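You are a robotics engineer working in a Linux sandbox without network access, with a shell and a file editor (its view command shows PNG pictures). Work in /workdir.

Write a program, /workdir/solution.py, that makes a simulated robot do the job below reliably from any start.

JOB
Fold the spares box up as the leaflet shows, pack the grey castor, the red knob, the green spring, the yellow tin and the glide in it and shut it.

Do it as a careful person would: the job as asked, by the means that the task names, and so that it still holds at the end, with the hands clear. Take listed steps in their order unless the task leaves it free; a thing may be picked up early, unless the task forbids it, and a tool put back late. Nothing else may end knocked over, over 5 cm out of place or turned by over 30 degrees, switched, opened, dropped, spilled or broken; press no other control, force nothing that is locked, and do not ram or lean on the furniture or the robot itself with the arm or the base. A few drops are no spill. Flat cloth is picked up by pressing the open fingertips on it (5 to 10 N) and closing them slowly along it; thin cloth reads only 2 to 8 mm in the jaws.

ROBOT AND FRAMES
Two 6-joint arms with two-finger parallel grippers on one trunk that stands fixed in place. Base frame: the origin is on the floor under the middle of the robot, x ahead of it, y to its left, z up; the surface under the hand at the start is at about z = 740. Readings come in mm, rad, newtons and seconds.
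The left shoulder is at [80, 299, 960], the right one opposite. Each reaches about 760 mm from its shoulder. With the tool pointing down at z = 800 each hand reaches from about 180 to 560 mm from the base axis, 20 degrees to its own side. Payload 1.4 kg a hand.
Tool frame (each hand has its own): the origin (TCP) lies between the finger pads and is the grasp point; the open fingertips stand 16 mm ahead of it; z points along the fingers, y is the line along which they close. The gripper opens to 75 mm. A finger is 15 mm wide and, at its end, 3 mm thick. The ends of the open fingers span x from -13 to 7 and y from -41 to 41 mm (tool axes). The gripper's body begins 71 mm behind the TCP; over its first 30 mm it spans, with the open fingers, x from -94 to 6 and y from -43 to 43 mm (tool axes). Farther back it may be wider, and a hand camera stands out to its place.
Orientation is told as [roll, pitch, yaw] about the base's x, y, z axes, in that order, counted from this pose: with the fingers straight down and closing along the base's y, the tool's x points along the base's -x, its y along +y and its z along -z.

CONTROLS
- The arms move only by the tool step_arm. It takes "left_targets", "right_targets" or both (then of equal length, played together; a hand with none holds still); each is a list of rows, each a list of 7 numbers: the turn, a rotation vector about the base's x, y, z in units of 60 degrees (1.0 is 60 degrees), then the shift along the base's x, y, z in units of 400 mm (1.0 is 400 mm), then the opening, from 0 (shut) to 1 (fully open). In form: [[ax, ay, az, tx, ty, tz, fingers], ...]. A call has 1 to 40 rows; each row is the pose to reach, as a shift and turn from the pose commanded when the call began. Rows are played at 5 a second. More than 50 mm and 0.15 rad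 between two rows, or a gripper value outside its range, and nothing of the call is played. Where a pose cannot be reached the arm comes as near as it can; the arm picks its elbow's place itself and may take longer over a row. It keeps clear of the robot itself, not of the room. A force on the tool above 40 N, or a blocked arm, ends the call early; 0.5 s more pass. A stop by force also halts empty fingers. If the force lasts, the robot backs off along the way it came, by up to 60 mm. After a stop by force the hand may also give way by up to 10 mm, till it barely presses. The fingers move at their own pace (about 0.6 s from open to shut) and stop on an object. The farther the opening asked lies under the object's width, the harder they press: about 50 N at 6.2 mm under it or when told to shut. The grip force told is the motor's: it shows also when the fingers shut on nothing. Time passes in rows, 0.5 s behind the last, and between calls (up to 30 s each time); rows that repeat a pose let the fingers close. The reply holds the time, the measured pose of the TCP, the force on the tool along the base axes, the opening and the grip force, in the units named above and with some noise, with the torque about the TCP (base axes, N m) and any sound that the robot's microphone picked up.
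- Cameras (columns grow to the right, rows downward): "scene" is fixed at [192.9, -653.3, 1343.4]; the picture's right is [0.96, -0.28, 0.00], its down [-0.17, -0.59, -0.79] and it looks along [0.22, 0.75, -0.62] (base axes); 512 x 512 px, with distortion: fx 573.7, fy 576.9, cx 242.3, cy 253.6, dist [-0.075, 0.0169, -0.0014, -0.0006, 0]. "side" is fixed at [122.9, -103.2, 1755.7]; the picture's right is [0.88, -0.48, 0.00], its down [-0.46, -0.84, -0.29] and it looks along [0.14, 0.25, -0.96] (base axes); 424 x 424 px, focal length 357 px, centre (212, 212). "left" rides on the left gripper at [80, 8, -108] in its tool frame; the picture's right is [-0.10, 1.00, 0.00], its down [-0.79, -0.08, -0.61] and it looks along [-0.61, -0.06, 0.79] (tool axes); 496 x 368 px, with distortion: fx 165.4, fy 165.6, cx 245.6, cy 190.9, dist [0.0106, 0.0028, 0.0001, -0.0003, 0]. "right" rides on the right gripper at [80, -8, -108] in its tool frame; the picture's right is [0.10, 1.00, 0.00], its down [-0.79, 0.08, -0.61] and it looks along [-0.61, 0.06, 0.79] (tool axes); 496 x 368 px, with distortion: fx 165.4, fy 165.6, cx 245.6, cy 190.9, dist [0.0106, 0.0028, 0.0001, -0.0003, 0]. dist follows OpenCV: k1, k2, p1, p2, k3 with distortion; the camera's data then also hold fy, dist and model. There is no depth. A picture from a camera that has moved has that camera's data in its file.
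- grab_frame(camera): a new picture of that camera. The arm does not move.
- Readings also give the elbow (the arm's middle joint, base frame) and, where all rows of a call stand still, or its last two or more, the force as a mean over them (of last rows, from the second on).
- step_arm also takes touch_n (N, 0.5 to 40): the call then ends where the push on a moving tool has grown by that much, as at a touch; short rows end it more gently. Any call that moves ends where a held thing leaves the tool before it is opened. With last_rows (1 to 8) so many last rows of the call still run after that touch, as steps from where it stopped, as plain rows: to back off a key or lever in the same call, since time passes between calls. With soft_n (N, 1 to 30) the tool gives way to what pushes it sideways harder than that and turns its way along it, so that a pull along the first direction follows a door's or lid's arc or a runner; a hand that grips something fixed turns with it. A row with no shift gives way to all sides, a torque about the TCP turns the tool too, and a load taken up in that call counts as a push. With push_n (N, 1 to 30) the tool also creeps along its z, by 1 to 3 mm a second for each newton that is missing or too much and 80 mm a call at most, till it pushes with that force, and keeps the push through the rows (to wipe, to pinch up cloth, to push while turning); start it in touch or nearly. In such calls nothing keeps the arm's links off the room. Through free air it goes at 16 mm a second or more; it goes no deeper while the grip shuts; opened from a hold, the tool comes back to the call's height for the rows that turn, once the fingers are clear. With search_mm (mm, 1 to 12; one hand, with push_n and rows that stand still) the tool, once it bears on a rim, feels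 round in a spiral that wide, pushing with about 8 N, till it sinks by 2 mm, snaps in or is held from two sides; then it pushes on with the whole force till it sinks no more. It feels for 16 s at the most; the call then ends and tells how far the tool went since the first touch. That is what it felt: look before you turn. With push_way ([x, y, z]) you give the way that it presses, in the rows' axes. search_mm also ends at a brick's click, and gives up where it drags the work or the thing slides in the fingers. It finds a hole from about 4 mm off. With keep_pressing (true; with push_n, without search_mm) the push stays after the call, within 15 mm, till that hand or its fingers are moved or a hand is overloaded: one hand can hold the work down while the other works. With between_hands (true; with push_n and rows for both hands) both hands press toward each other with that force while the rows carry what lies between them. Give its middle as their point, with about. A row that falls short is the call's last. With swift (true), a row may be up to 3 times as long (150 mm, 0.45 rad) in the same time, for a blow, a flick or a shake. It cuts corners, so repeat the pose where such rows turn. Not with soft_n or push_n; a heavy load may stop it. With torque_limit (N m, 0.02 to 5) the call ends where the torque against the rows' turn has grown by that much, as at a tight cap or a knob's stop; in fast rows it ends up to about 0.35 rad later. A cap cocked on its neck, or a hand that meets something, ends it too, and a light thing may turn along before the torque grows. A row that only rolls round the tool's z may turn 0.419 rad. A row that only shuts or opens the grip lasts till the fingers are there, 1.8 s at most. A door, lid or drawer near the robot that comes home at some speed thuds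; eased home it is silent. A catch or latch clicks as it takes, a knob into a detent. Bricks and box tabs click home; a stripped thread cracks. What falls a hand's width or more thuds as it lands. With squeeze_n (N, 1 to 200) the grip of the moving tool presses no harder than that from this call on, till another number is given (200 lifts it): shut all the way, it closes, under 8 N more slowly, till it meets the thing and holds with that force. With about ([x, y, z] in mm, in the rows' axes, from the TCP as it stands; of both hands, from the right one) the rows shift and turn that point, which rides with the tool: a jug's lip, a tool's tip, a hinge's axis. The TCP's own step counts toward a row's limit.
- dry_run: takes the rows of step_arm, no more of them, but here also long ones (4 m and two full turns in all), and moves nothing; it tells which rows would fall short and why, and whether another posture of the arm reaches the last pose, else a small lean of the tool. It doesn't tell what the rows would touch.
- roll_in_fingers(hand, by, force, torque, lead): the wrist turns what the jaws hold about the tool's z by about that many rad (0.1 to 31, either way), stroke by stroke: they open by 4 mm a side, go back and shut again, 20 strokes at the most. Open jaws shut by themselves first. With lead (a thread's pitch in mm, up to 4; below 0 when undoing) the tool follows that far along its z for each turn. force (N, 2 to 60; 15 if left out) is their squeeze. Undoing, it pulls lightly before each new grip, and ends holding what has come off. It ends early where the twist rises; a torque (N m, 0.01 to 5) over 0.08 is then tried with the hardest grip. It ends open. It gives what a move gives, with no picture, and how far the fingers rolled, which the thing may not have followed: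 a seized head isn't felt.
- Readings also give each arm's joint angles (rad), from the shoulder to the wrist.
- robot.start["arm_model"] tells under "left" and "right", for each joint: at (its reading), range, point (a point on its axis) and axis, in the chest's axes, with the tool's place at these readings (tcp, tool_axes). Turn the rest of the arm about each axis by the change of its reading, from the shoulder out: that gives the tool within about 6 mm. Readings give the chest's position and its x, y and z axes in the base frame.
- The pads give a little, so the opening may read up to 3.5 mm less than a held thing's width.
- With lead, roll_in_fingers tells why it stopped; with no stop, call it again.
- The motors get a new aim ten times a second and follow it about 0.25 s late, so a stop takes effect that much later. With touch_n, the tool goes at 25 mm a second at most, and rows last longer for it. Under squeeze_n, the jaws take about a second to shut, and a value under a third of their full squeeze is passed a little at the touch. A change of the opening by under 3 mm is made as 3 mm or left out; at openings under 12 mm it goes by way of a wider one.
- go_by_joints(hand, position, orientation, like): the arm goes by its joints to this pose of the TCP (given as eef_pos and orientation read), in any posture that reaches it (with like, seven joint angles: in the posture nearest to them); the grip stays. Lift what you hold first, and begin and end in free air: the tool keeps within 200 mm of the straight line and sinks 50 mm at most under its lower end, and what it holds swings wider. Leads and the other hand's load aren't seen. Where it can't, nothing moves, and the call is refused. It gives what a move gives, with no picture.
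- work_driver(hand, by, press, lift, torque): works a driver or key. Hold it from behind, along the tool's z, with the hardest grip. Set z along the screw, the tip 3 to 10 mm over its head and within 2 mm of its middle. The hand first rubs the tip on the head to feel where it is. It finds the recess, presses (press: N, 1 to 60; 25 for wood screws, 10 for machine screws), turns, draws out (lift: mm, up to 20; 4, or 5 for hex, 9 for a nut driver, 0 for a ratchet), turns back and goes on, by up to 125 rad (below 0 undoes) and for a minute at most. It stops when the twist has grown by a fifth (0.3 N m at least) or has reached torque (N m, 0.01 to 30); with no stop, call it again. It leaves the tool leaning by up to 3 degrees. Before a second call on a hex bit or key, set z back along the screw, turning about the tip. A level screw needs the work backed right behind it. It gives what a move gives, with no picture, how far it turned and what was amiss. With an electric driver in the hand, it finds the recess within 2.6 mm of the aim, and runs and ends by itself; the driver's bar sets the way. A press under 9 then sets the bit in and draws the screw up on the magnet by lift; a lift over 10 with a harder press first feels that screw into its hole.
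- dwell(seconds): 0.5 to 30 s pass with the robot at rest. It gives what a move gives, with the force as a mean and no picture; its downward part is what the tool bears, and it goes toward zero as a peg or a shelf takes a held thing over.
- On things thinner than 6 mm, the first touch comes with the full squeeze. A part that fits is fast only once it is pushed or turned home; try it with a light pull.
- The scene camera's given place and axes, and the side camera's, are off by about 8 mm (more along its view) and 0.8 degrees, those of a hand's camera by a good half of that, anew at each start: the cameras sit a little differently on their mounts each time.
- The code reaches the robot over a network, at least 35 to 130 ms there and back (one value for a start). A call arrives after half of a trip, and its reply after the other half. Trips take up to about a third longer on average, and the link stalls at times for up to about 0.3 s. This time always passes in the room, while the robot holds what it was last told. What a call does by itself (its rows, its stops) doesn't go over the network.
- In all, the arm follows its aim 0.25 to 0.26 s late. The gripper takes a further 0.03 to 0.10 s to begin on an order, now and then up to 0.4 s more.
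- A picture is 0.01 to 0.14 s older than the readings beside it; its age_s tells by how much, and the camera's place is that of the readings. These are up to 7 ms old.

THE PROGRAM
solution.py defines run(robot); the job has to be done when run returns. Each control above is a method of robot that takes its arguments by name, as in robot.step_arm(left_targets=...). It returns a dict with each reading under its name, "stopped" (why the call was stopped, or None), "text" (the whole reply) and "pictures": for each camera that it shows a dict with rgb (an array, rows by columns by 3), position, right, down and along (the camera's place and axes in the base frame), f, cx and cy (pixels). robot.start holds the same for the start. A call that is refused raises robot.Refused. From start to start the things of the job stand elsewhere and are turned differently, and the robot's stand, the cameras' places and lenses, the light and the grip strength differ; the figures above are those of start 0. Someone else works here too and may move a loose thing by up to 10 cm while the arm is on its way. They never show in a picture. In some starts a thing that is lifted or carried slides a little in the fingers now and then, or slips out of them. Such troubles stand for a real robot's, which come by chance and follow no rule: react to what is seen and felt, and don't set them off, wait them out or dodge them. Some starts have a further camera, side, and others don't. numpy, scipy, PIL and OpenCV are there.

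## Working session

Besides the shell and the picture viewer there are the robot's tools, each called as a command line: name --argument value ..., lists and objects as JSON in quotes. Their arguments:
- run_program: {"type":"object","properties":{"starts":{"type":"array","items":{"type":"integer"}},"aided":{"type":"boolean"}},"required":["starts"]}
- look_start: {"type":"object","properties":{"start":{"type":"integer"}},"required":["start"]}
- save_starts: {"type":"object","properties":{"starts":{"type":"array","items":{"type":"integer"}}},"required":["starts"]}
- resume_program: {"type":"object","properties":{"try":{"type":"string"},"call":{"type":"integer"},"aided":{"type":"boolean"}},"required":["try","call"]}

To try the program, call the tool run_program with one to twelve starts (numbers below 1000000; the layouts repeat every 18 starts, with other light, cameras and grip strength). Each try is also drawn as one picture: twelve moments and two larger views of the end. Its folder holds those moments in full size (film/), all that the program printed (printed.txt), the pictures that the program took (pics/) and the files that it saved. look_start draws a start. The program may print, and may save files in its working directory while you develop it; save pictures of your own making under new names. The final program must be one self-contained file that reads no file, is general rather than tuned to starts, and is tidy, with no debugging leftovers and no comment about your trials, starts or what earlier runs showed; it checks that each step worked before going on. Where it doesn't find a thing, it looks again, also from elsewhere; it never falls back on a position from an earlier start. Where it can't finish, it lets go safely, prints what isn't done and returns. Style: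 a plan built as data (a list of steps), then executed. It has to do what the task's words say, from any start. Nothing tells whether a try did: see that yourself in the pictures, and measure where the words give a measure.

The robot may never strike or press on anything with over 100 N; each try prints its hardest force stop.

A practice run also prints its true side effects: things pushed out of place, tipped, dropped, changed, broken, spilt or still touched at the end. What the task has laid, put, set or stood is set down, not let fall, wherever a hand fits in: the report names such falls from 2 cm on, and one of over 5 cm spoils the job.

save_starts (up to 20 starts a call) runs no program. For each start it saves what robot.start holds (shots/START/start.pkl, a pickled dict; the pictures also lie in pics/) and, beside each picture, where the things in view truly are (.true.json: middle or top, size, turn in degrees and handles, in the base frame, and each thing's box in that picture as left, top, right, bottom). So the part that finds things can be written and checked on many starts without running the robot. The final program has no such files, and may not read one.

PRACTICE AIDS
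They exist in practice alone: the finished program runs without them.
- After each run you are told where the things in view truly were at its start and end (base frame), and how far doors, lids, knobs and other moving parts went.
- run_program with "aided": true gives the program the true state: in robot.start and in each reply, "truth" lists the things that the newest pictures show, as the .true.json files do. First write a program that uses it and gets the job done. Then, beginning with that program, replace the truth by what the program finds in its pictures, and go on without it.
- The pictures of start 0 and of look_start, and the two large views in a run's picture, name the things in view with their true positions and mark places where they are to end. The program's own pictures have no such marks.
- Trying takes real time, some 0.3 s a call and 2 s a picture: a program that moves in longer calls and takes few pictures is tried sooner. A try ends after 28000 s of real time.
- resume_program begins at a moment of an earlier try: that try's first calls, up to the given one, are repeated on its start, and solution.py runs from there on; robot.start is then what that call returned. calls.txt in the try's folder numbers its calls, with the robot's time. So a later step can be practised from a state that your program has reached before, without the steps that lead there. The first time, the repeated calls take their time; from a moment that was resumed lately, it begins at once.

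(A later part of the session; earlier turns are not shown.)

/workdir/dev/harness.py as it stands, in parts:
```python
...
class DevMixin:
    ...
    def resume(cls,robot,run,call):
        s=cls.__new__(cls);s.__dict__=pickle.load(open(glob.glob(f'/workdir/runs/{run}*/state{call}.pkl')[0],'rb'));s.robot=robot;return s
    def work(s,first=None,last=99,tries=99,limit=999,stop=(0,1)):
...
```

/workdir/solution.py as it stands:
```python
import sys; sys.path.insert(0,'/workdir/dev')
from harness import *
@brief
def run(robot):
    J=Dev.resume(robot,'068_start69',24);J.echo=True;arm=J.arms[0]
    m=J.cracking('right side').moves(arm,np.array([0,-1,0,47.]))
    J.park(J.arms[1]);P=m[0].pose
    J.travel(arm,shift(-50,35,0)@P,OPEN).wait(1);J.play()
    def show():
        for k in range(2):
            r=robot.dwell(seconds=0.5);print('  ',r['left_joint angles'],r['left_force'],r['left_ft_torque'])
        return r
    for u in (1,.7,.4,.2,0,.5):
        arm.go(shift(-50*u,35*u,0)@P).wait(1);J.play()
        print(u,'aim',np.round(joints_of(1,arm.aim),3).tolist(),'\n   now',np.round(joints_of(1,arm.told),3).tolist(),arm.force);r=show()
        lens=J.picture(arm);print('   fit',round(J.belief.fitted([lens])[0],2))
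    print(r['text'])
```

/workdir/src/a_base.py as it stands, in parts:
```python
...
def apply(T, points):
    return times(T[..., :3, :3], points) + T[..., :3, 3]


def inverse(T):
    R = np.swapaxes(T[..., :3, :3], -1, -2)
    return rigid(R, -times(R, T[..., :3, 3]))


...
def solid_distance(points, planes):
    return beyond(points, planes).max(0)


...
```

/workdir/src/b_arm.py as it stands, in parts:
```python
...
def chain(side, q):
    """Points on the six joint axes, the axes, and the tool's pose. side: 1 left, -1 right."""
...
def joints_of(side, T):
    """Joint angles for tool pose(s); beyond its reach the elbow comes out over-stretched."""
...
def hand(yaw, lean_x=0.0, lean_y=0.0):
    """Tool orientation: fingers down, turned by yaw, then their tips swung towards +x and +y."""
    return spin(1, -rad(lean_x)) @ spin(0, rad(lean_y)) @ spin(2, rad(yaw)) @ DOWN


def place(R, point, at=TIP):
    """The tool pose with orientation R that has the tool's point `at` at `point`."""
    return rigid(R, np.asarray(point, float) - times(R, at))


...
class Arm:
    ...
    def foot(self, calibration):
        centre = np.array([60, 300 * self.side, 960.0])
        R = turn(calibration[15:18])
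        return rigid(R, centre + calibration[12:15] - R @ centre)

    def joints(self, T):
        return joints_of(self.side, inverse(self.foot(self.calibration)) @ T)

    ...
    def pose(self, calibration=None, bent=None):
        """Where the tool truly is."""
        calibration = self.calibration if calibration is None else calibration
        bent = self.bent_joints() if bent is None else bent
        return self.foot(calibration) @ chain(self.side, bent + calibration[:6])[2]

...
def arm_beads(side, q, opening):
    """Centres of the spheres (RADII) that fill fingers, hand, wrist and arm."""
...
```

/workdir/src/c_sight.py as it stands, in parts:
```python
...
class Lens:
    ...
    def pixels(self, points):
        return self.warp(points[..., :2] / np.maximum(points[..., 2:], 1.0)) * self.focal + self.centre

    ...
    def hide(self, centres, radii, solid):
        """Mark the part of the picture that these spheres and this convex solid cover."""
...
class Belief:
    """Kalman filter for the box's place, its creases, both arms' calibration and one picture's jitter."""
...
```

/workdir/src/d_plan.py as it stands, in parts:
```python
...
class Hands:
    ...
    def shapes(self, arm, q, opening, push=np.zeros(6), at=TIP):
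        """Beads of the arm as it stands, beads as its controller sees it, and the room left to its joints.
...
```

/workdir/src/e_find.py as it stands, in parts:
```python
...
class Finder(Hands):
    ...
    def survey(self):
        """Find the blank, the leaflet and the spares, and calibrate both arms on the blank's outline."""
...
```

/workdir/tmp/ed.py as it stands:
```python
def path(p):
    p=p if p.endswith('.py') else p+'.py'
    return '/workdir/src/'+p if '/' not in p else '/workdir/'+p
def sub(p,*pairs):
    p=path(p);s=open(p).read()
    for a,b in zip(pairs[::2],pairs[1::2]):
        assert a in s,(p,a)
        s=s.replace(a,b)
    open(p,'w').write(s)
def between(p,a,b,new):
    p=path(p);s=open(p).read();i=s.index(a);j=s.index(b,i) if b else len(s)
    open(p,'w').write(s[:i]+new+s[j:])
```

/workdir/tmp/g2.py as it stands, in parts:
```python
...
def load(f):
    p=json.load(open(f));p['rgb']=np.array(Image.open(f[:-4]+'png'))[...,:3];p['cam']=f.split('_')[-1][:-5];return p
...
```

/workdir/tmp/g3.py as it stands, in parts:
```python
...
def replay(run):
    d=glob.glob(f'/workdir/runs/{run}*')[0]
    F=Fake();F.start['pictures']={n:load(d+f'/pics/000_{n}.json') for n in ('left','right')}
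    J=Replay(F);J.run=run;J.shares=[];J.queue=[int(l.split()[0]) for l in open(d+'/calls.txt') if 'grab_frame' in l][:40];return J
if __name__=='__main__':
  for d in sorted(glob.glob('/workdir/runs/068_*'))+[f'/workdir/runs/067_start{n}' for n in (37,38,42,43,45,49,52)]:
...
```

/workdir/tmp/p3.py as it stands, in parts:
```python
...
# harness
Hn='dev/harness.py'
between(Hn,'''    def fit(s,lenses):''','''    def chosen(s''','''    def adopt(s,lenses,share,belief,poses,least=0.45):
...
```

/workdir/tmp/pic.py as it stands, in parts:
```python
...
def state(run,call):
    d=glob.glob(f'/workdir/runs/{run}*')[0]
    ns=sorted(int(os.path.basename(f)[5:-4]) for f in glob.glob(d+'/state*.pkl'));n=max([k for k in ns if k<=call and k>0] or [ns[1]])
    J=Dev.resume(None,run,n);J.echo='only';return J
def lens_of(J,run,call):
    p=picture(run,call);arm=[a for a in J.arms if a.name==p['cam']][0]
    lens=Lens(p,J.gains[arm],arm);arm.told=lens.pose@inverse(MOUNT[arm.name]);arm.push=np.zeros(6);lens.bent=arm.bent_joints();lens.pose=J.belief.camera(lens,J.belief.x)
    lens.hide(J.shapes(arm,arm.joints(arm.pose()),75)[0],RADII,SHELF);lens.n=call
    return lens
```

View /workdir/tmp/m.jpg

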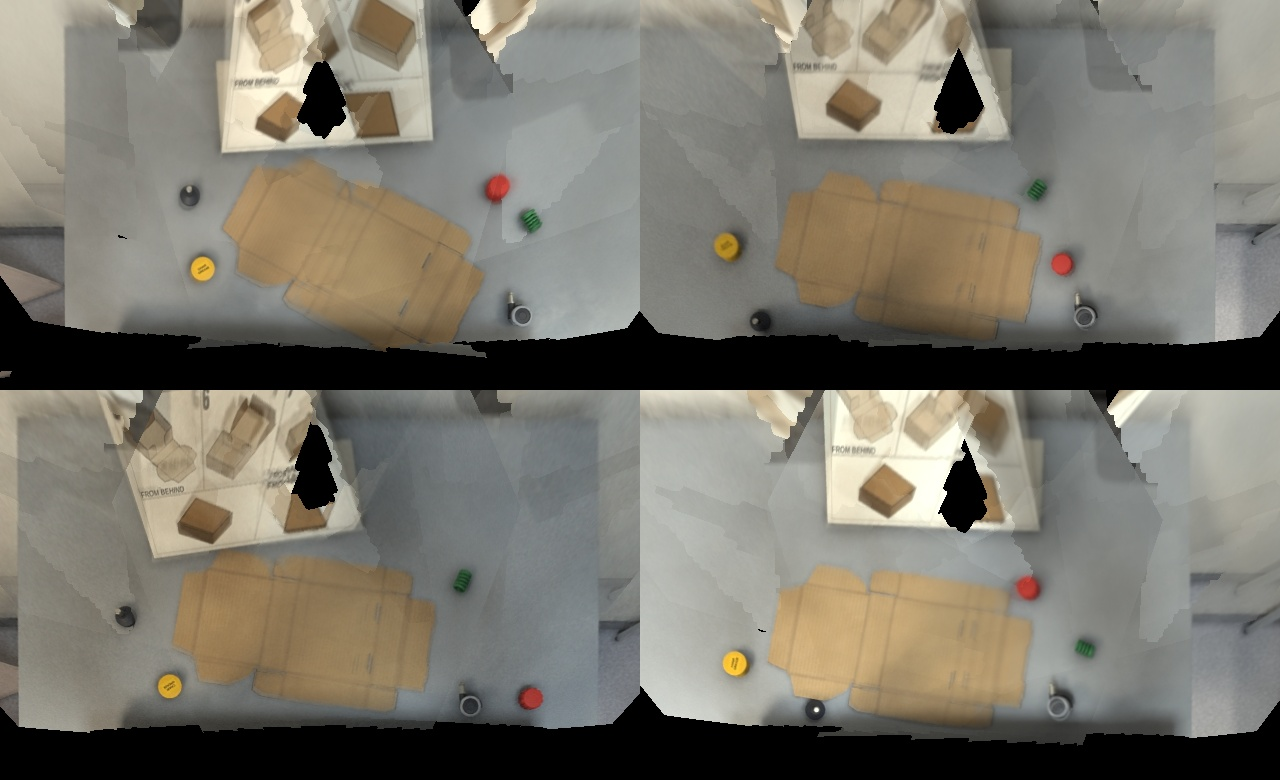

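```bash
cd /workdir/tmp; export OMP_NUM_THREADS=1 OPENBLAS_NUM_THREADS=1; cat > g7.py <<'E'
from g3 import *
def show(J,run,call,mark=None):
    lens=lens_of(J,run,call);lens.hide(J.shapes(lens.arm,lens.arm.joints(lens.arm.pose()),75)[0],RADII,SHELF+[0,0,0,10])
    im=np.clip(lens.image[...,::-1]*1.3,0,255).astype('u1').copy()
    c,_=cv2.findContours(np.uint8(lens.hidden>0.01),cv2.RETR_LIST,cv2.CHAIN_APPROX_NONE);cv2.drawContours(im,c,-1,(0,255,0),1)
    if mark is not None:
        u=lens.pixels(apply(inverse(lens.pose),np.array(mark,float)));cv2.circle(im,tuple(np.clip(u,-999,999).astype(int)),12,(0,0,255),1)
    cv2.putText(im,f'{run[-2:]} {call} {I(lens.pose[:3,3])}',(5,355),0,0.5,(0,255,255));return im
if __name__=='__main__':
  ims=[]
  for a in sys.argv[1:]:
    run,calls,*m=a.split(':')
    for c in calls.split(','):
        ims.append(show(state(run,int(c)),run,int(c),[*map(float,m[0].split(',')),760] if m else None))
  while len(ims)%3: ims.append(ims[0]*0)
  cv2.imwrite('/workdir/tmp/m.jpg',np.vstack([np.hstack(ims[k:k+3]) for k in range(0,len(ims),3)]))
E
grep -n "score" ../runs/068_start54/log.txt | tail -12 | tr '\n' ';'; echo; grep -n "score" ../runs/068_start59/log.txt | tr '\n' ';'; echo; grep -n "score" ../runs/068_start65/log.txt | head -20| tr '\n' ';'; python3 g7.py 068_start65:27,28,31,32,35,36:204,374
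```

```text
458:686   score 0.88;471:698   score 0.84;474:700   score 0.83;487:712   score 0.91;490:714   score 0.90;504:725   score 0.02 0.49;514:754   score 0.12 0.42;524:783   score 0.00 0.49;534:812   score 0.05 0.46;544:841   score 0.13 0.46;554:870   score 0.02 0.48;564:899   score 0.14 0.41;
60:78   score 0.89;63:80   score 0.89;74:90   score 0.88;79:92   score 0.88;82:94   score 0.89;93:104   score 0.87;114:127   score 0.84;117:129   score 0.81;128:140   score 0.86;439:578   score 0.87;442:580   score 0.85;453:590   score 0.85;457:592   score 0.88;460:594   score 0.88;473:606   score 0.89;476:608   score 0.87;489:619   score 0.87;492:621   score 0.86;506:633   score 0.38 0.38;516:662   score 0.05 0.22;526:691   score 0.06 0.22;536:720   score 0.03 0.24;546:749   score 0.04 0.23;556:778   score 0.05 0.21;566:807   score 0.03 0.25;578:836   score 0.88;581:838   score 0.87;
88:129   score 0.88;91:131   score 0.87;102:141   score 0.87;124:167   score 0.32 0.37;139:200   score 0.25 0.38;155:234   score 0.28 0.38;170:267   score 0.28 0.43;186:300   score 0.29 0.40;201:332   score 0.27 0.42;Traceback (most recent call last):
  File "/workdir/tmp/g7.py", line 14, in <module>
    ims.append(show(state(run,int(c)),run,int(c),[*map(float,m[0].split(',')),760] if m else None))
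               ~~~~^^^^^^^^^^^^^^^^^^^^^^^^^^^^^^^^^^^^^^^^^^^^^^^^^^^^^^^^^^^^^^^^^^^^^^^^^^^^^^^
  File "/workdir/tmp/g7.py", line 3, in show
    lens=lens_of(J,run,call);lens.hide(J.shapes(lens.arm,lens.arm.joints(lens.arm.pose()),75)[0],RADII,SHELF+[0,0,0,10])
  File "/workdir/tmp/pic.py", line 18, in lens_of
    lens.hide(J.shapes(arm,arm.joints(arm.pose()),75)[0],RADII,SHELF);lens.n=call
              ~~~~~~~~^^^^^^^^^^^^^^^^^^^^^^^^^^^^^^^
  File "/workdir/src/d_plan.py", line 147, in shapes
    room = [joint_room(aim), joint_room(driven), *[0.01 + 0.4 * np.linalg.norm(q - bad, axis=-1) for bad in arm.mishaps]]
                                                                                                            ^^^^^^^^^^^
AttributeError: 'Arm' object has no attribute 'mishaps'
```

View /workdir/tmp/m.jpg

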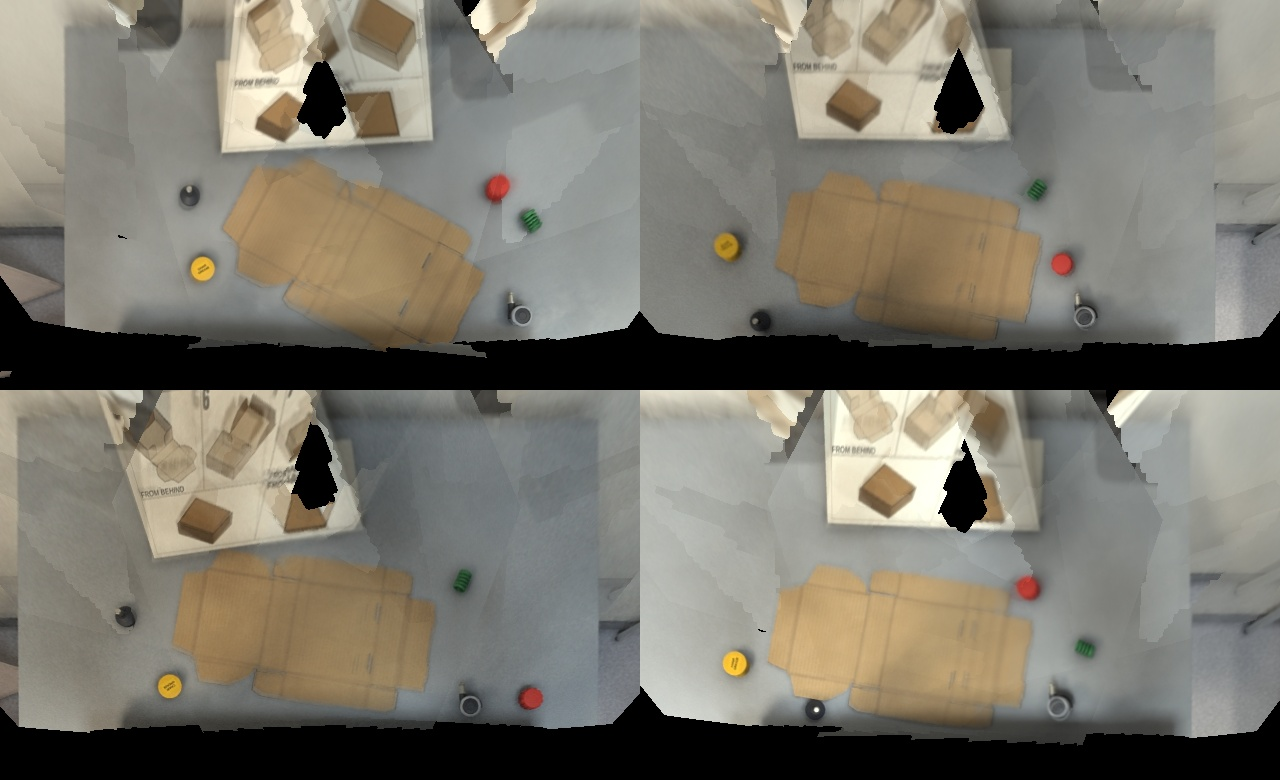

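```bash
cd /workdir/tmp; export OMP_NUM_THREADS=1 OPENBLAS_NUM_THREADS=1; python3 - <<'E'
from ed import *
sub('dev/harness.py',"s.robot=robot;return s","s.robot=robot;[a.__dict__.setdefault('mishaps',[]) for a in s.arms];s.belief.__dict__.setdefault('tips',{n:([],[]) for n in Belief.ARM});return s")
E
python3 g7.py 068_start65:27,28,31,32,35,36:204,374 068_start54:725:216,402 068_start59:633:203,360 068_start65:167:220,286
```

```text
(no output)
```

View /workdir/tmp/m.jpg

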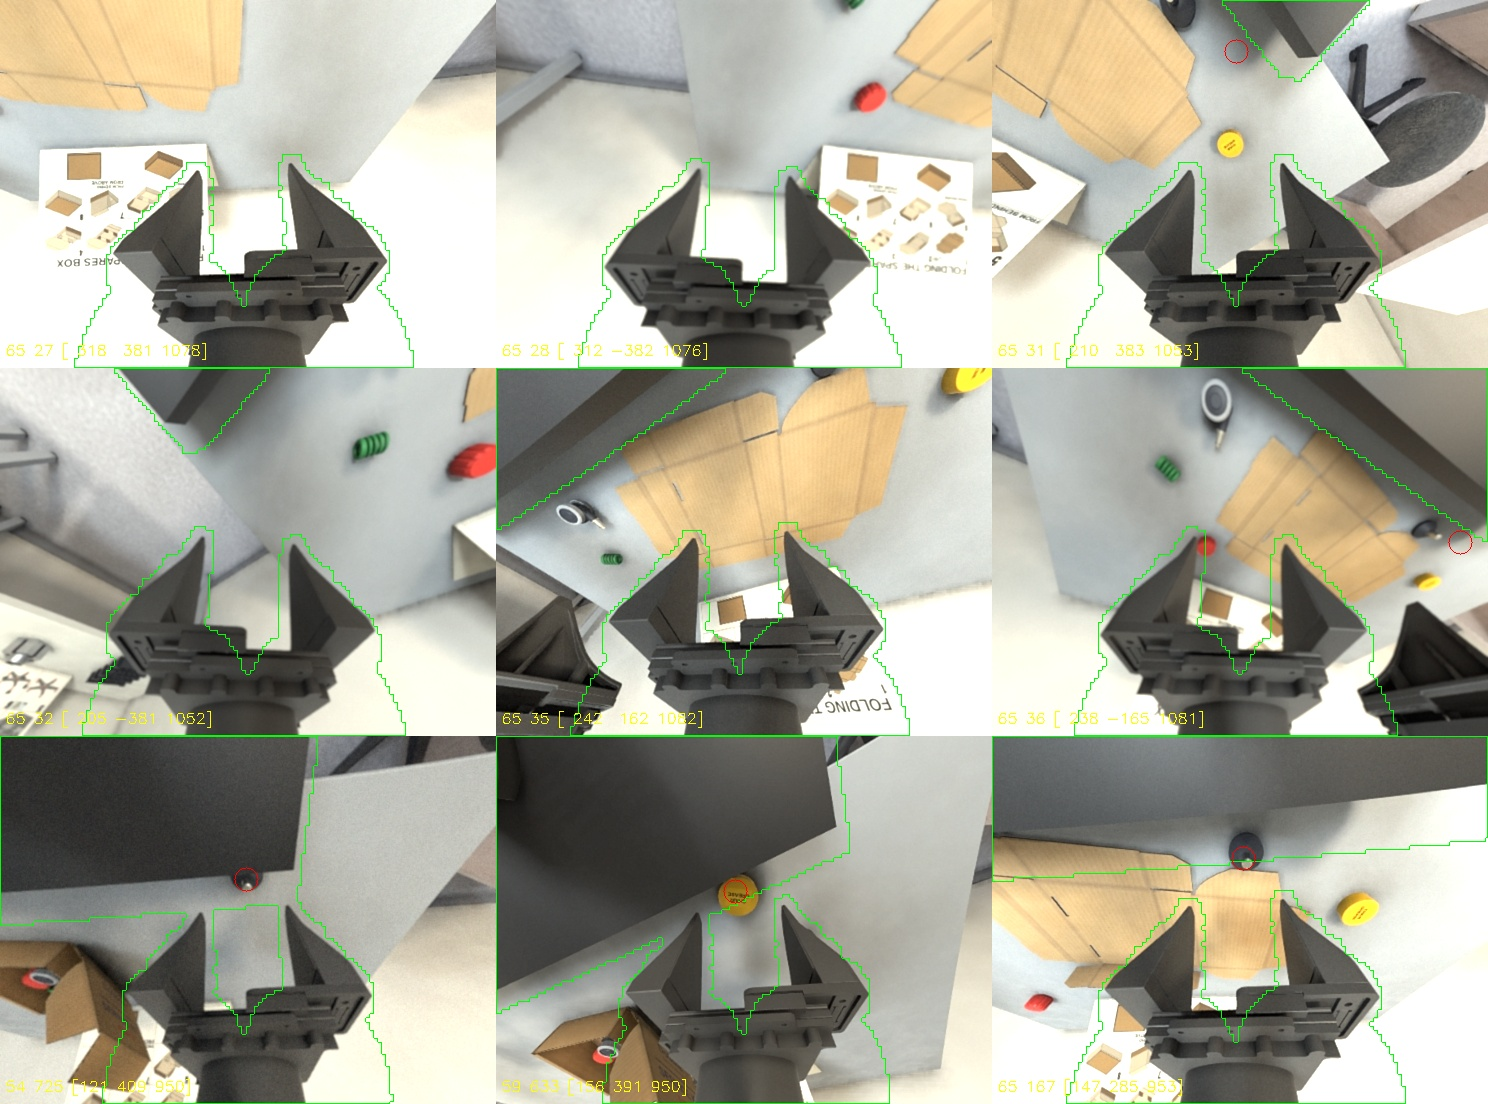

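```bash
cd /workdir/tmp; export OMP_NUM_THREADS=1 OPENBLAS_NUM_THREADS=1; cat > g8.py <<'E'
from g3 import *
def corners(x,y,z1,z0): return [[(x,-y,z),(x,y,z)] for z in (z1,z0)]+[[(x,s*y,z),(0,s*y,z)] for z in (z1,z0) for s in (1,-1)]+[[(x,s*y,z0),(x,s*y,z1)] for s in (1,-1)]
ims=[]
for run,calls in (('068_start65',(31,32,35,36,167)),('068_start54',(725,3)),('068_start59',(633,11))):
    J=replay(run);J.seek=lambda *a:0;J.survey()
    for c in calls:
        lens=lens_of(J,run,c);im=np.clip(255*(lens.image[...,::-1]/255)**0.6,0,255).astype('u1').copy()
        for a,b in corners(*map(float,sys.argv[1:])):
            P=apply(inverse(lens.pose),np.linspace(a,b,60));P=P[P[:,2]>20]
            for u in (lens.pixels(P) if len(P) else []): cv2.circle(im,tuple(np.clip(u,-999,999).round().astype(int)),1,(0,255,0),-1)
        ims.append(im[:260])
cv2.imwrite('/workdir/tmp/m.jpg',np.vstack([np.hstack(ims[k:k+3]) for k in range(0,len(ims),3)]))
E
python3 g8.py 160 410 840 810
```

```text
(no output)
```

View /workdir/tmp/m.jpg

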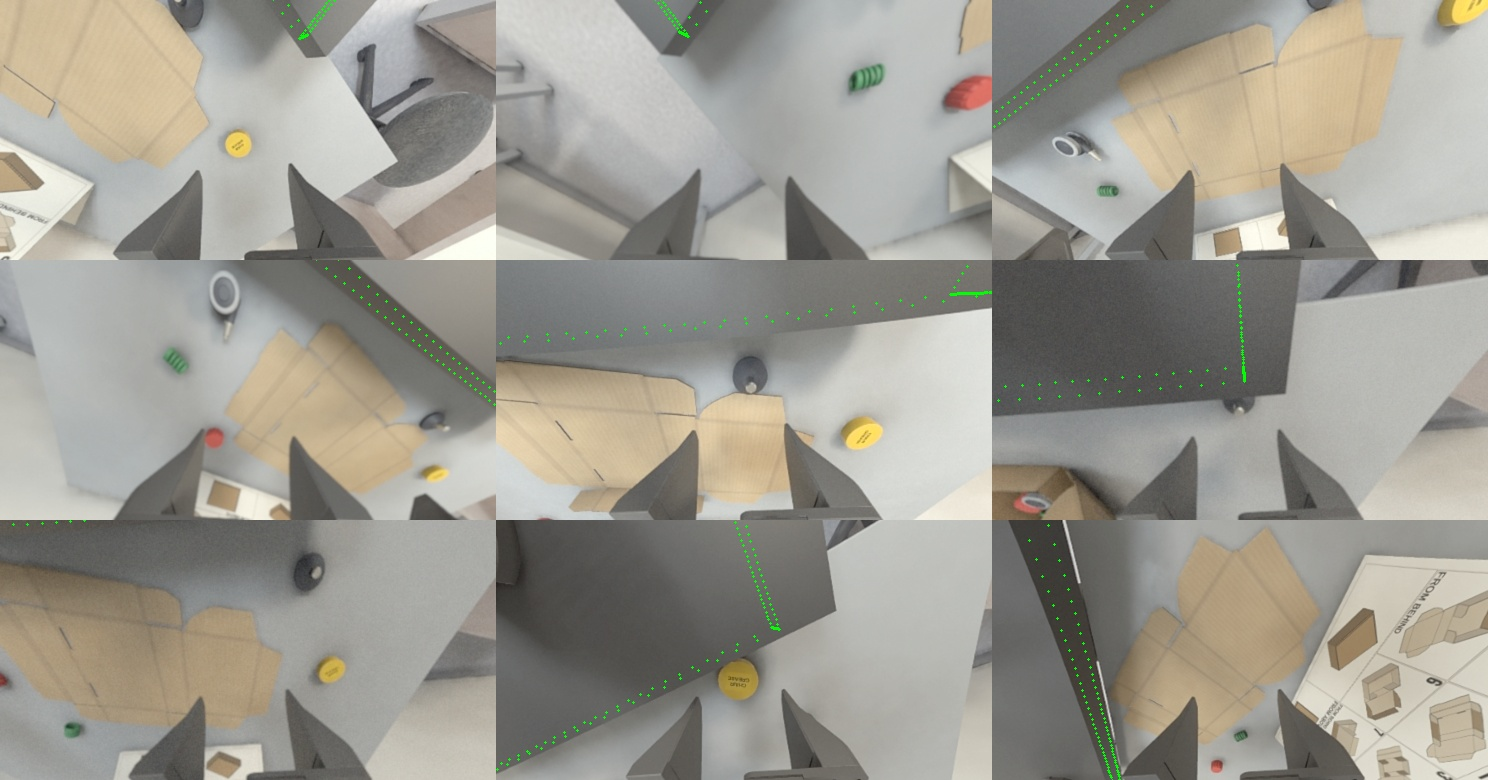

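```bash
cd /workdir/tmp; export OMP_NUM_THREADS=1 OPENBLAS_NUM_THREADS=1; python3 g8.py 163 440 850 790; python3 - <<'E'
import pickle
for r in pickle.load(open('/workdir/runs/070_start69/probe.pkl','rb'))[:3]: print(r)
E
cat ../runs/070_start69/solution.py
```

```text
(0, -10, 180, 765, "left hand would fall short: row 35, 36, 37, 38, 39, 40 (row 35: the arm would meet the robot's body; short by 6.0 mm and 0.0 rad; no clear posture reaches the last pose from here)")
(0, -10, 180, 830, "left hand would fall short: row 34, 35, 36, 37, 38, 39, 40 (row 34: the arm would meet the robot's body; short by 7.0 mm and 0.0 rad; no clear posture reaches the last pose from here)")
(0, -10, 180, 900, 'every row is in reach')
import sys; sys.path.insert(0,'/workdir/dev')
from harness import *
@brief
def run(robot):
    t=robot.start['time_s'];print('clock',time.strftime('%X'),t)
    if t<60:
        J=Dev.resume(robot,'068_start69',24);J.echo=True;arm=J.arms[0]
        out=[]
        for yaw in (0,45,90,-45,-90):
          for lean in (-10,5,25):
            for y in (180,240,300,360,420):
              for z in (765,830,900):
                Ts=[place(hand(yaw,lean),[x,y,z]) for x in range(330,134,-5)]
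                arm.rows=[(T,75) for T in Ts]
                try: r=robot.dry_run(left_targets=arm.targets())['text']
                except robot.Refused as e: r='REF '+str(e)
                out.append((yaw,lean,y,z,r))
        arm.rows=[];pickle.dump(out,open('probe.pkl','wb'));print(out[37][4][:700])
        m=J.cracking('right side').moves(arm,np.array([0,-1,0,47.]))
        J.park(J.arms[1]);J.travel(arm,m[0].pose,OPEN).wait(1);J.play()
        print('aim',np.round(joints_of(1,arm.aim),3).tolist())
        for k in range(8):
            r=robot.dwell(seconds=0.5);print(r['left_joint angles'],r['left_eef_pos'],r['left_force'])
        robot.grab_frame(camera='scene')
    elif t<100:
        J=Dev.resume(robot,'068_start71',36);J.work(first=1,last=1,tries=6)
    else:
        J=Dev.resume(robot,'068_start58',573);J.work(first=13,last=13,tries=1)
    print('clock',time.strftime('%X'))
```

View /workdir/tmp/m.jpg

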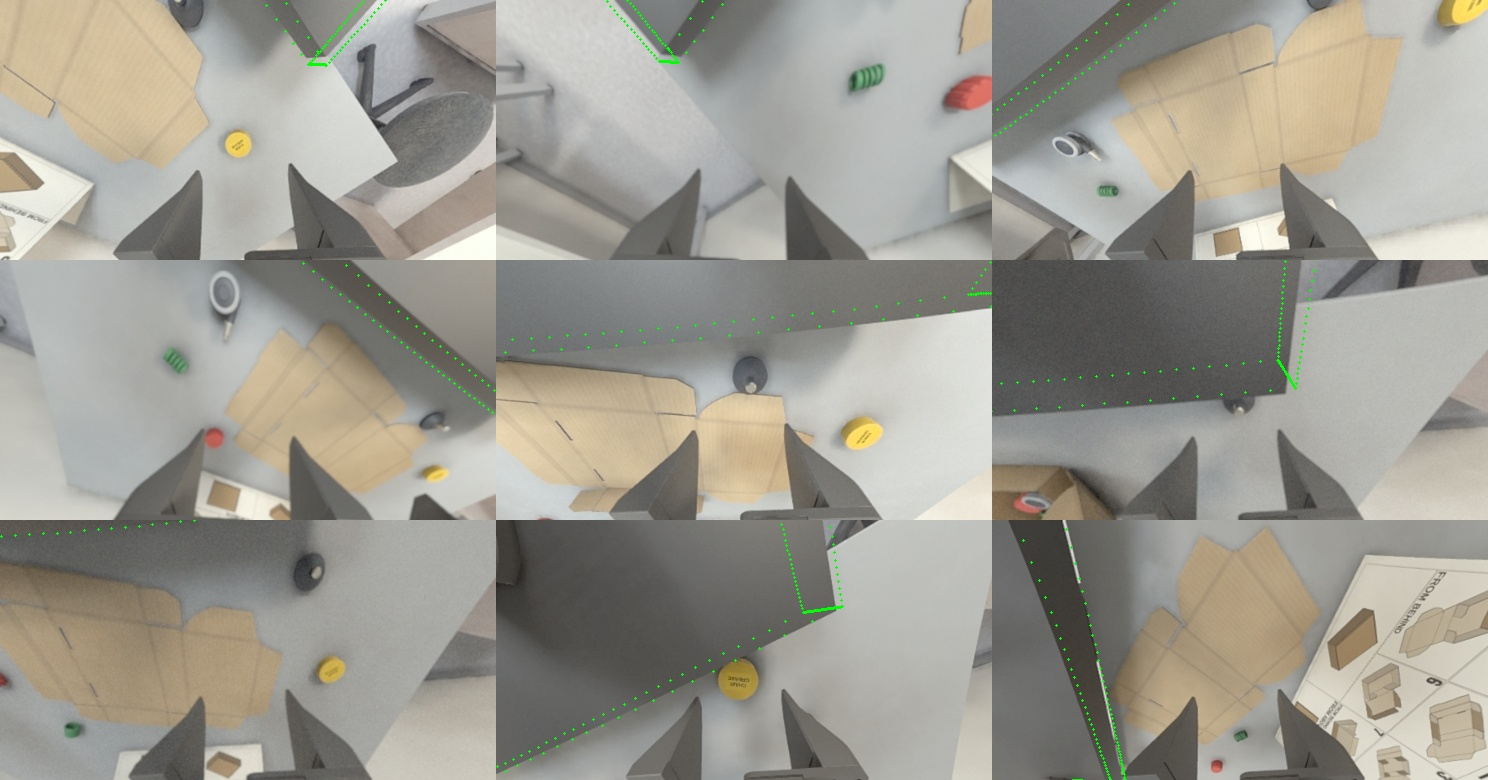

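```bash
cd /workdir/tmp; export OMP_NUM_THREADS=1 OPENBLAS_NUM_THREADS=1; cat > g9.py <<'E'
from g3 import *
import re
J=replay('068_start69');J.seek=lambda *a:0;J.survey();arm=J.arms[0];c=arm.calibration
S=np.array([[1,0,0,165],[0,1,0,433],[0,-1,0,433],[0,0,1,850],[0,0,-1,-790.]])
n=len(RADII)-6
for yaw,lean,y,z,t in pickle.load(open('/workdir/runs/070_start69/probe.pkl','rb')):
    m=re.search(r'\(row (\d+): ([^;]*)',t)
    if not m or 'body' not in m[2]: continue
    x=330-5*(int(m[1])-1)+2.5
    q=joints_of(1,place(hand(yaw,lean),[x,y,z]));qt=joints_of(1,arm.foot(c)@chain(1,q+c[:6])[2])
    o=[]
    for qq in (qt,q):
        B=arm_beads(1,qq,75)[:n];R=RADII[:n]
        d=solid_distance(B,S)-R;h=np.hypot(B[:,0]-60,B[:,1]-300)-R+999*(B[:,2]-R>1010)+999*(B[:,2]+R<850);k=h.argmin()
        o.append(f'shelf {d.min():4.0f} b{d.argmin():2d} col {h[k]:4.0f} b{k} z{B[k,2]:.0f}')
    print(f'{yaw:4d}{lean:4d}{y:4d}{z:4d}',x,'|',' | '.join(o),np.round(qt,1))
E
python3 g9.py | cut -c1-150 | awk 'NR%2==1' | head -90
```

```text
   0 -10 180 765 162.5 | shelf    2 b 5 col  107 b60 z918 | shelf   -3 b 9 col  107 b60 z910 [0.5 0.3 2.5 0.6 1.5 0.5]
   0 -10 240 765 162.5 | shelf   -1 b 5 col   60 b60 z919 | shelf   -3 b 9 col   53 b60 z910 [0.3 0.2 2.6 0.6 1.5 0.3]
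   0 -10 300 765 182.5 | shelf   14 b 0 col   56 b60 z920 | shelf   12 b 2 col   41 b60 z910 [-0.   0.3  2.5  0.6  1.6  0. ]
   0 -10 300 900 167.5 | shelf   52 b 1 col  109 b0 z907 | shelf   49 b 1 col  108 b0 z903 [-0.  -0.2  2.3  1.3  1.6  0. ]
   0 -10 360 830 167.5 | shelf   -1 b 0 col   62 b60 z983 | shelf   -4 b 0 col   55 b60 z975 [-0.3  0.   2.4  0.9  1.6 -0.3]
   0 -10 420 830 167.5 | shelf    4 b24 col  109 b60 z982 | shelf   -4 b24 col  108 b60 z975 [-0.5  0.1  2.4  0.9  1.6 -0.5]
   0   5 180 830 172.5 | shelf    5 b 5 col   94 b60 z957 | shelf   -1 b 5 col  101 b60 z954 [ 0.6 -0.1  2.5  0.8  1.6  0.6]
   0   5 240 830 222.5 | shelf   50 b19 col   75 b60 z960 | shelf   44 b19 col   69 b60 z954 [ 0.3 -0.1  2.5  0.7  1.6  0.3]
   0   5 300 765 212.5 | shelf   26 b60 col   47 b60 z896 | shelf   19 b60 col   35 b60 z889 [-0.   0.1  2.6  0.4  1.6  0. ]
   0   5 300 900 212.5 | shelf   48 b 0 col   45 b60 z1030 | shelf   50 b 0 col   35 b60 z1024 [-0.  -0.3  2.3  1.1  1.6  0. ]
   0   5 360 830 187.5 | shelf   17 b 9 col   49 b60 z959 | shelf   12 b 9 col   47 b60 z954 [-0.3 -0.2  2.6  0.8  1.5 -0.3]
   0   5 420 765 177.5 | shelf    4 b51 col   96 b60 z893 | shelf   -6 b48 col  102 b60 z889 [-0.6  0.1  2.6  0.4  1.5 -0.6]
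   0  25 180 765 312.5 | shelf    4 b60 col  151 b60 z851 | shelf   -6 b60 col  149 b60 z848 [0.5 0.2 2.5 0.1 1.8 0.4]
   0  25 240 765 312.5 | shelf    3 b60 col  120 b60 z851 | shelf   -6 b60 col  113 b60 z848 [0.2 0.2 2.6 0.  1.7 0.2]
   0  25 240 900 247.5 | shelf   67 b33 col   62 b60 z983 | shelf   66 b 5 col   61 b60 z983 [ 0.3 -0.5  2.5  0.8  1.7  0.3]
   0  25 300 830 262.5 | shelf   44 b60 col   57 b60 z914 | shelf   43 b60 col   49 b60 z913 [-0.  -0.3  2.7  0.4  1.6  0. ]
   0  25 360 765 312.5 | shelf    4 b60 col  120 b60 z851 | shelf   -6 b60 col  113 b60 z848 [-0.3  0.2  2.6  0.   1.5 -0.2]
   0  25 360 900 192.5 | shelf   36 b 0 col   31 b60 z981 | shelf   48 b 0 col   40 b60 z983 [-0.5 -0.7  2.6  0.9  1.4 -0.4]
   0  25 420 830 182.5 | shelf    8 b 9 col   85 b60 z910 | shelf    1 b29 col  101 b60 z913 [-0.8 -0.4  2.7  0.6  1.2 -0.8]
  45 -10 180 830 192.5 | shelf   -1 b 0 col  130 b19 z913 | shelf   -5 b 0 col  127 b19 z908 [0.4 0.1 2.4 0.9 1.5 1.2]
  45 -10 240 830 192.5 | shelf   -2 b 0 col  109 b9 z879 | shelf   -5 b 0 col  103 b19 z908 [0.1 0.  2.4 0.9 1.5 0.9]
  45 -10 300 765 197.5 | shelf    6 b 2 col  112 b60 z914 | shelf    1 b 9 col   97 b60 z906 [-0.1  0.3  2.5  0.6  1.6  0.7]
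  45 -10 300 900 147.5 | shelf   45 b25 col   61 b0 z912 | shelf   44 b25 col   60 b0 z907 [-0.2 -0.3  2.4  1.3  1.6  0.6]
  45 -10 360 830 192.5 | shelf    1 b 0 col   92 b60 z980 | shelf   -5 b 0 col   76 b60 z971 [-0.4  0.1  2.4  0.9  1.6  0.4]
  45 -10 420 765 167.5 | shelf   -4 b 5 col   84 b60 z915 | shelf   -5 b51 col   72 b60 z906 [-0.7  0.3  2.4  0.6  1.7  0.1]
  45   5 180 765 217.5 | shelf   11 b19 col  145 b51 z865 | shelf    2 b19 col  141 b51 z865 [0.4 0.1 2.6 0.4 1.6 1.2]
  45   5 240 765 217.5 | shelf    9 b19 col  125 b51 z865 | shelf    2 b19 col  116 b51 z865 [0.1 0.1 2.7 0.4 1.6 0.9]
  45   5 240 900 177.5 | shelf   46 b24 col   74 b19 z970 | shelf   47 b 0 col   69 b19 z971 [ 0.2 -0.5  2.5  1.2  1.6  1. ]
  45   5 300 830 202.5 | shelf    4 b 5 col   85 b60 z961 | shelf    1 b 5 col   73 b60 z956 [-0.2 -0.2  2.6  0.8  1.5  0.6]
  45   5 360 765 217.5 | shelf   12 b19 col   81 b60 z898 | shelf    2 b19 col   65 b60 z891 [-0.4  0.1  2.6  0.4  1.5  0.4]
  45   5 360 900 187.5 | shelf   46 b 1 col  118 b51 z998 | shelf   47 b 0 col   35 b60 z1026 [-0.5 -0.3  2.4  1.1  1.5  0.3]
  45   5 420 830 187.5 | shelf   -3 b 5 col   68 b60 z963 | shelf    9 b 0 col   61 b60 z956 [-0.7 -0.   2.4  0.8  1.5  0.1]
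  45  25 180 830 222.5 | shelf    4 b14 col  104 b63 z1040 | shelf    5 b 9 col   92 b63 z1047 [ 0.6 -0.4  2.8  0.5  1.8  1.3]
  45  25 240 765 297.5 | shelf   13 b60 col  124 b65 z1039 | shelf    2 b60 col  102 b65 z1043 [ 0.1  0.1  2.7 -0.   1.6  0.9]
  45  25 240 900 202.5 | shelf   26 b 0 col   77 b51 z978 | shelf   37 b 0 col   70 b51 z987 [ 0.2 -0.8  2.6  0.9  1.7  1. ]
  45  25 300 830 222.5 | shelf    1 b14 col   70 b60 z924 | shelf    5 b 9 col   60 b60 z924 [-0.2 -0.5  2.8  0.5  1.5  0.6]
  45  25 360 765 297.5 | shelf   15 b60 col  120 b60 z863 | shelf    2 b60 col  107 b60 z859 [-0.4  0.2  2.6  0.   1.4  0.4]
  45  25 360 900 247.5 | shelf   48 b 5 col   70 b60 z997 | shelf   47 b 2 col   57 b60 z994 [-0.5 -0.4  2.5  0.8  1.3  0.3]
  45  25 420 830 212.5 | shelf    2 b14 col   56 b60 z928 | shelf   10 b 5 col   52 b60 z924 [-0.9 -0.2  2.6  0.5  1.2 -0. ]
  90 -10 180 765 212.5 | shelf    8 b19 col  129 b23 z850 | shelf   -2 b19 col  122 b23 z845 [0.3 0.2 2.5 0.6 1.5 1.9]
  90 -10 240 765 212.5 | shelf    8 b19 col  117 b21 z850 | shelf   -2 b19 col  108 b21 z846 [0.1 0.2 2.6 0.6 1.6 1.7]
  90 -10 240 900 172.5 | shelf   45 b25 col   75 b21 z984 | shelf   45 b24 col   69 b21 z981 [ 0.1 -0.3  2.4  1.3  1.6  1.7]
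  90 -10 300 830 202.5 | shelf    1 b 3 col  102 b19 z916 | shelf   -4 b 3 col   93 b19 z912 [-0.2 -0.1  2.5  1.   1.6  1.4]
  90 -10 360 765 212.5 | shelf   10 b19 col  128 b19 z852 | shelf   -2 b19 col  120 b19 z847 [-0.5  0.3  2.5  0.7  1.6  1.1]
  90 -10 360 900 142.5 | shelf   42 b25 col   64 b0 z912 | shelf   43 b24 col   67 b19 z982 [-0.7 -0.3  2.4  1.3  1.7  0.9]
  90 -10 420 830 202.5 | shelf    7 b 3 col  151 b2 z853 | shelf   -4 b 3 col  149 b60 z960 [-0.7  0.1  2.3  1.   1.7  0.9]
  90   5 240 765 232.5 | shelf    6 b19 col  113 b65 z1048 | shelf   -2 b19 col  113 b64 z1020 [0.1 0.  2.7 0.4 1.6 1.7]
  90   5 240 900 197.5 | shelf   43 b 0 col   79 b21 z967 | shelf   47 b 0 col   74 b21 z970 [ 0.1 -0.5  2.5  1.2  1.6  1.7]
  90   5 300 830 212.5 | shelf    3 b 6 col   92 b19 z899 | shelf   -2 b 6 col   83 b19 z899 [-0.3 -0.3  2.7  0.8  1.5  1.3]
  90   5 360 765 232.5 | shelf   10 b19 col  138 b51 z864 | shelf   -2 b19 col  129 b51 z864 [-0.5  0.1  2.6  0.4  1.5  1.1]
  90   5 360 900 167.5 | shelf   45 b 1 col   70 b19 z969 | shelf   47 b 0 col   70 b19 z969 [-0.7 -0.5  2.5  1.2  1.5  0.9]
  90   5 420 830 212.5 | shelf    8 b10 col  142 b60 z968 | shelf   -2 b 6 col  125 b60 z961 [-0.8 -0.   2.4  0.8  1.5  0.8]
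  90  25 240 900 217.5 | shelf   21 b 0 col   72 b55 z1036 | shelf   33 b 0 col   68 b52 z981 [ 0.1 -0.9  2.7  1.   1.6  1.7]
  90  25 300 830 237.5 | shelf    4 b14 col   74 b63 z1025 | shelf    0 b14 col   56 b63 z1033 [-0.4 -0.5  2.9  0.5  1.4  1.3]
  90  25 360 765 252.5 | shelf   11 b51 col   94 b65 z1030 | shelf   -5 b51 col   76 b65 z1034 [-0.6  0.1  2.9 -0.1  1.3  1. ]
  90  25 360 900 192.5 | shelf   29 b 1 col   76 b19 z942 | shelf   33 b 0 col   57 b59 z1022 [-0.9 -0.6  2.6  1.   1.2  0.7]
  90  25 420 830 237.5 | shelf   10 b20 col  125 b60 z955 | shelf    0 b14 col  106 b60 z950 [-0.9 -0.1  2.6  0.4  1.2  0.7]
 -45 -10 180 765 197.5 | shelf    9 b26 col  106 b60 z916 | shelf    1 b33 col   97 b60 z906 [ 0.6  0.4  2.3  0.7  1.5 -0.2]
 -45 -10 240 765 197.5 | shelf    7 b26 col   94 b60 z915 | shelf    1 b33 col   81 b60 z906 [ 0.4  0.3  2.4  0.6  1.5 -0.4]
 -45 -10 240 900 142.5 | shelf   46 b 1 col   88 b24 z912 | shelf   44 b 1 col   97 b24 z907 [ 0.5 -0.2  2.3  1.3  1.5 -0.3]
 -45 -10 300 830 192.5 | shelf   -3 b24 col  104 b60 z978 | shelf   -5 b24 col   93 b60 z971 [ 0.1  0.   2.4  0.9  1.5 -0.6]
 -45 -10 360 765 197.5 | shelf    6 b26 col  118 b43 z849 | shelf    1 b33 col  108 b43 z843 [-0.1  0.3  2.5  0.6  1.6 -0.9]
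 -45 -10 360 900 152.5 | shelf   43 b 1 col   69 b24 z912 | shelf   44 b 1 col   64 b43 z978 [-0.2 -0.3  2.4  1.3  1.6 -0.9]
 -45 -10 420 830 192.5 | shelf    0 b24 col  132 b43 z913 | shelf   -5 b24 col  127 b43 z908 [-0.4  0.1  2.4  0.9  1.6 -1.2]
 -45   5 180 830 202.5 | shelf    7 b33 col   76 b60 z963 | shelf    1 b29 col   72 b60 z956 [ 0.7 -0.   2.4  0.8  1.6 -0.1]
 -45   5 240 830 202.5 | shelf    6 b29 col   62 b60 z962 | shelf    1 b29 col   50 b60 z956 [ 0.4 -0.1  2.5  0.8  1.6 -0.3]
 -45   5 300 765 217.5 | shelf    9 b43 col   95 b60 z895 | shelf    2 b43 col   85 b60 z891 [ 0.1  0.1  2.7  0.4  1.6 -0.6]
 -45   5 300 900 167.5 | shelf   46 b25 col   59 b60 z1029 | shelf   47 b24 col   50 b60 z1026 [ 0.2 -0.5  2.5  1.2  1.6 -0.6]
 -45   5 360 830 202.5 | shelf    4 b29 col  100 b43 z901 | shelf    1 b29 col   94 b43 z901 [-0.2 -0.2  2.6  0.8  1.5 -0.9]
 -45   5 420 765 217.5 | shelf   12 b43 col  143 b44 z838 | shelf    2 b43 col  141 b48 z865 [-0.4  0.1  2.6  0.4  1.5 -1.2]
 -45  25 180 765 282.5 | shelf   -1 b60 col  113 b60 z862 | shelf  -11 b60 col  106 b60 z859 [ 0.6  0.2  2.6  0.1  1.8 -0.2]
 -45  25 180 900 207.5 | shelf   30 b24 col   47 b60 z996 | shelf   37 b24 col   50 b60 z994 [ 0.9 -0.4  2.4  0.9  1.9  0.1]
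 -45  25 240 830 237.5 | shelf   14 b43 col   58 b60 z925 | shelf   10 b38 col   47 b60 z924 [ 0.5 -0.3  2.7  0.4  1.8 -0.3]
 -45  25 300 765 282.5 | shelf   -4 b60 col  110 b65 z1039 | shelf  -11 b60 col   87 b65 z1043 [ 0.1  0.1  2.8 -0.1  1.6 -0.6]
 -45  25 300 900 192.5 | shelf   27 b24 col   49 b59 z1000 | shelf   37 b24 col   38 b59 z1004 [ 0.3 -0.8  2.6  1.   1.7 -0.5]
 -45  25 360 830 222.5 | shelf    1 b38 col   82 b63 z1038 | shelf    5 b33 col   63 b63 z1045 [-0.2 -0.5  2.8  0.5  1.5 -1. ]
 -45  25 420 765 237.5 | shelf    4 b59 col   91 b65 z1040 | shelf   -6 b48 col   71 b65 z1044 [-0.5 -0.   2.8 -0.   1.3 -1.3]
 -45  25 420 900 157.5 | shelf   28 b24 col   71 b43 z947 | shelf   37 b24 col   72 b44 z960 [-0.9 -0.7  2.6  1.1  1.2 -1.6]
 -90 -10 180 830 202.5 | shelf    4 b27 col  146 b26 z854 | shelf   -4 b27 col  149 b60 z960 [ 0.7  0.1  2.3  1.   1.5 -0.9]
 -90 -10 240 830 202.5 | shelf    1 b24 col  114 b33 z880 | shelf   -4 b27 col  112 b43 z912 [ 0.5  0.   2.4  1.   1.5 -1.1]
 -90 -10 300 765 212.5 | shelf    6 b43 col  111 b43 z852 | shelf   -2 b43 col  103 b43 z847 [ 0.2  0.2  2.5  0.6  1.5 -1.4]
 -90 -10 300 900 167.5 | shelf   41 b 1 col   65 b43 z985 | shelf   43 b 0 col   58 b43 z982 [ 0.2 -0.3  2.4  1.3  1.5 -1.3]
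 -90 -10 360 830 202.5 | shelf   -1 b24 col  106 b45 z915 | shelf   -4 b27 col   98 b45 z911 [-0.1 -0.1  2.5  1.   1.6 -1.6]
 -90 -10 420 765 212.5 | shelf    8 b43 col  131 b47 z850 | shelf   -2 b43 col  122 b47 z845 [-0.4  0.2  2.5  0.6  1.6 -1.9]
 -90   5 180 765 232.5 | shelf   10 b43 col  156 b60 z901 | shelf   -2 b43 col  145 b60 z896 [ 0.7  0.2  2.5  0.4  1.6 -0.8]
 -90   5 240 765 232.5 | shelf    7 b43 col  135 b48 z864 | shelf   -2 b43 col  129 b48 z864 [ 0.5  0.1  2.6  0.4  1.6 -1.1]
 -90   5 240 900 167.5 | shelf   45 b25 col   66 b43 z968 | shelf   47 b24 col   70 b43 z969 [ 0.7 -0.5  2.5  1.2  1.6 -0.8]
 -90   5 300 830 212.5 | shelf    1 b30 col   90 b43 z898 | shelf   -2 b30 col   83 b43 z899 [ 0.2 -0.3  2.7  0.8  1.6 -1.3]
 -90   5 360 765 232.5 | shelf    5 b43 col  114 b65 z1048 | shelf   -2 b43 col  113 b64 z1020 [-0.1  0.   2.7  0.4  1.6 -1.7]
 -90   5 360 900 192.5 | shelf   42 b24 col   75 b45 z967 | shelf   47 b24 col   69 b45 z970 [-0.1 -0.5  2.5  1.2  1.6 -1.7]
```

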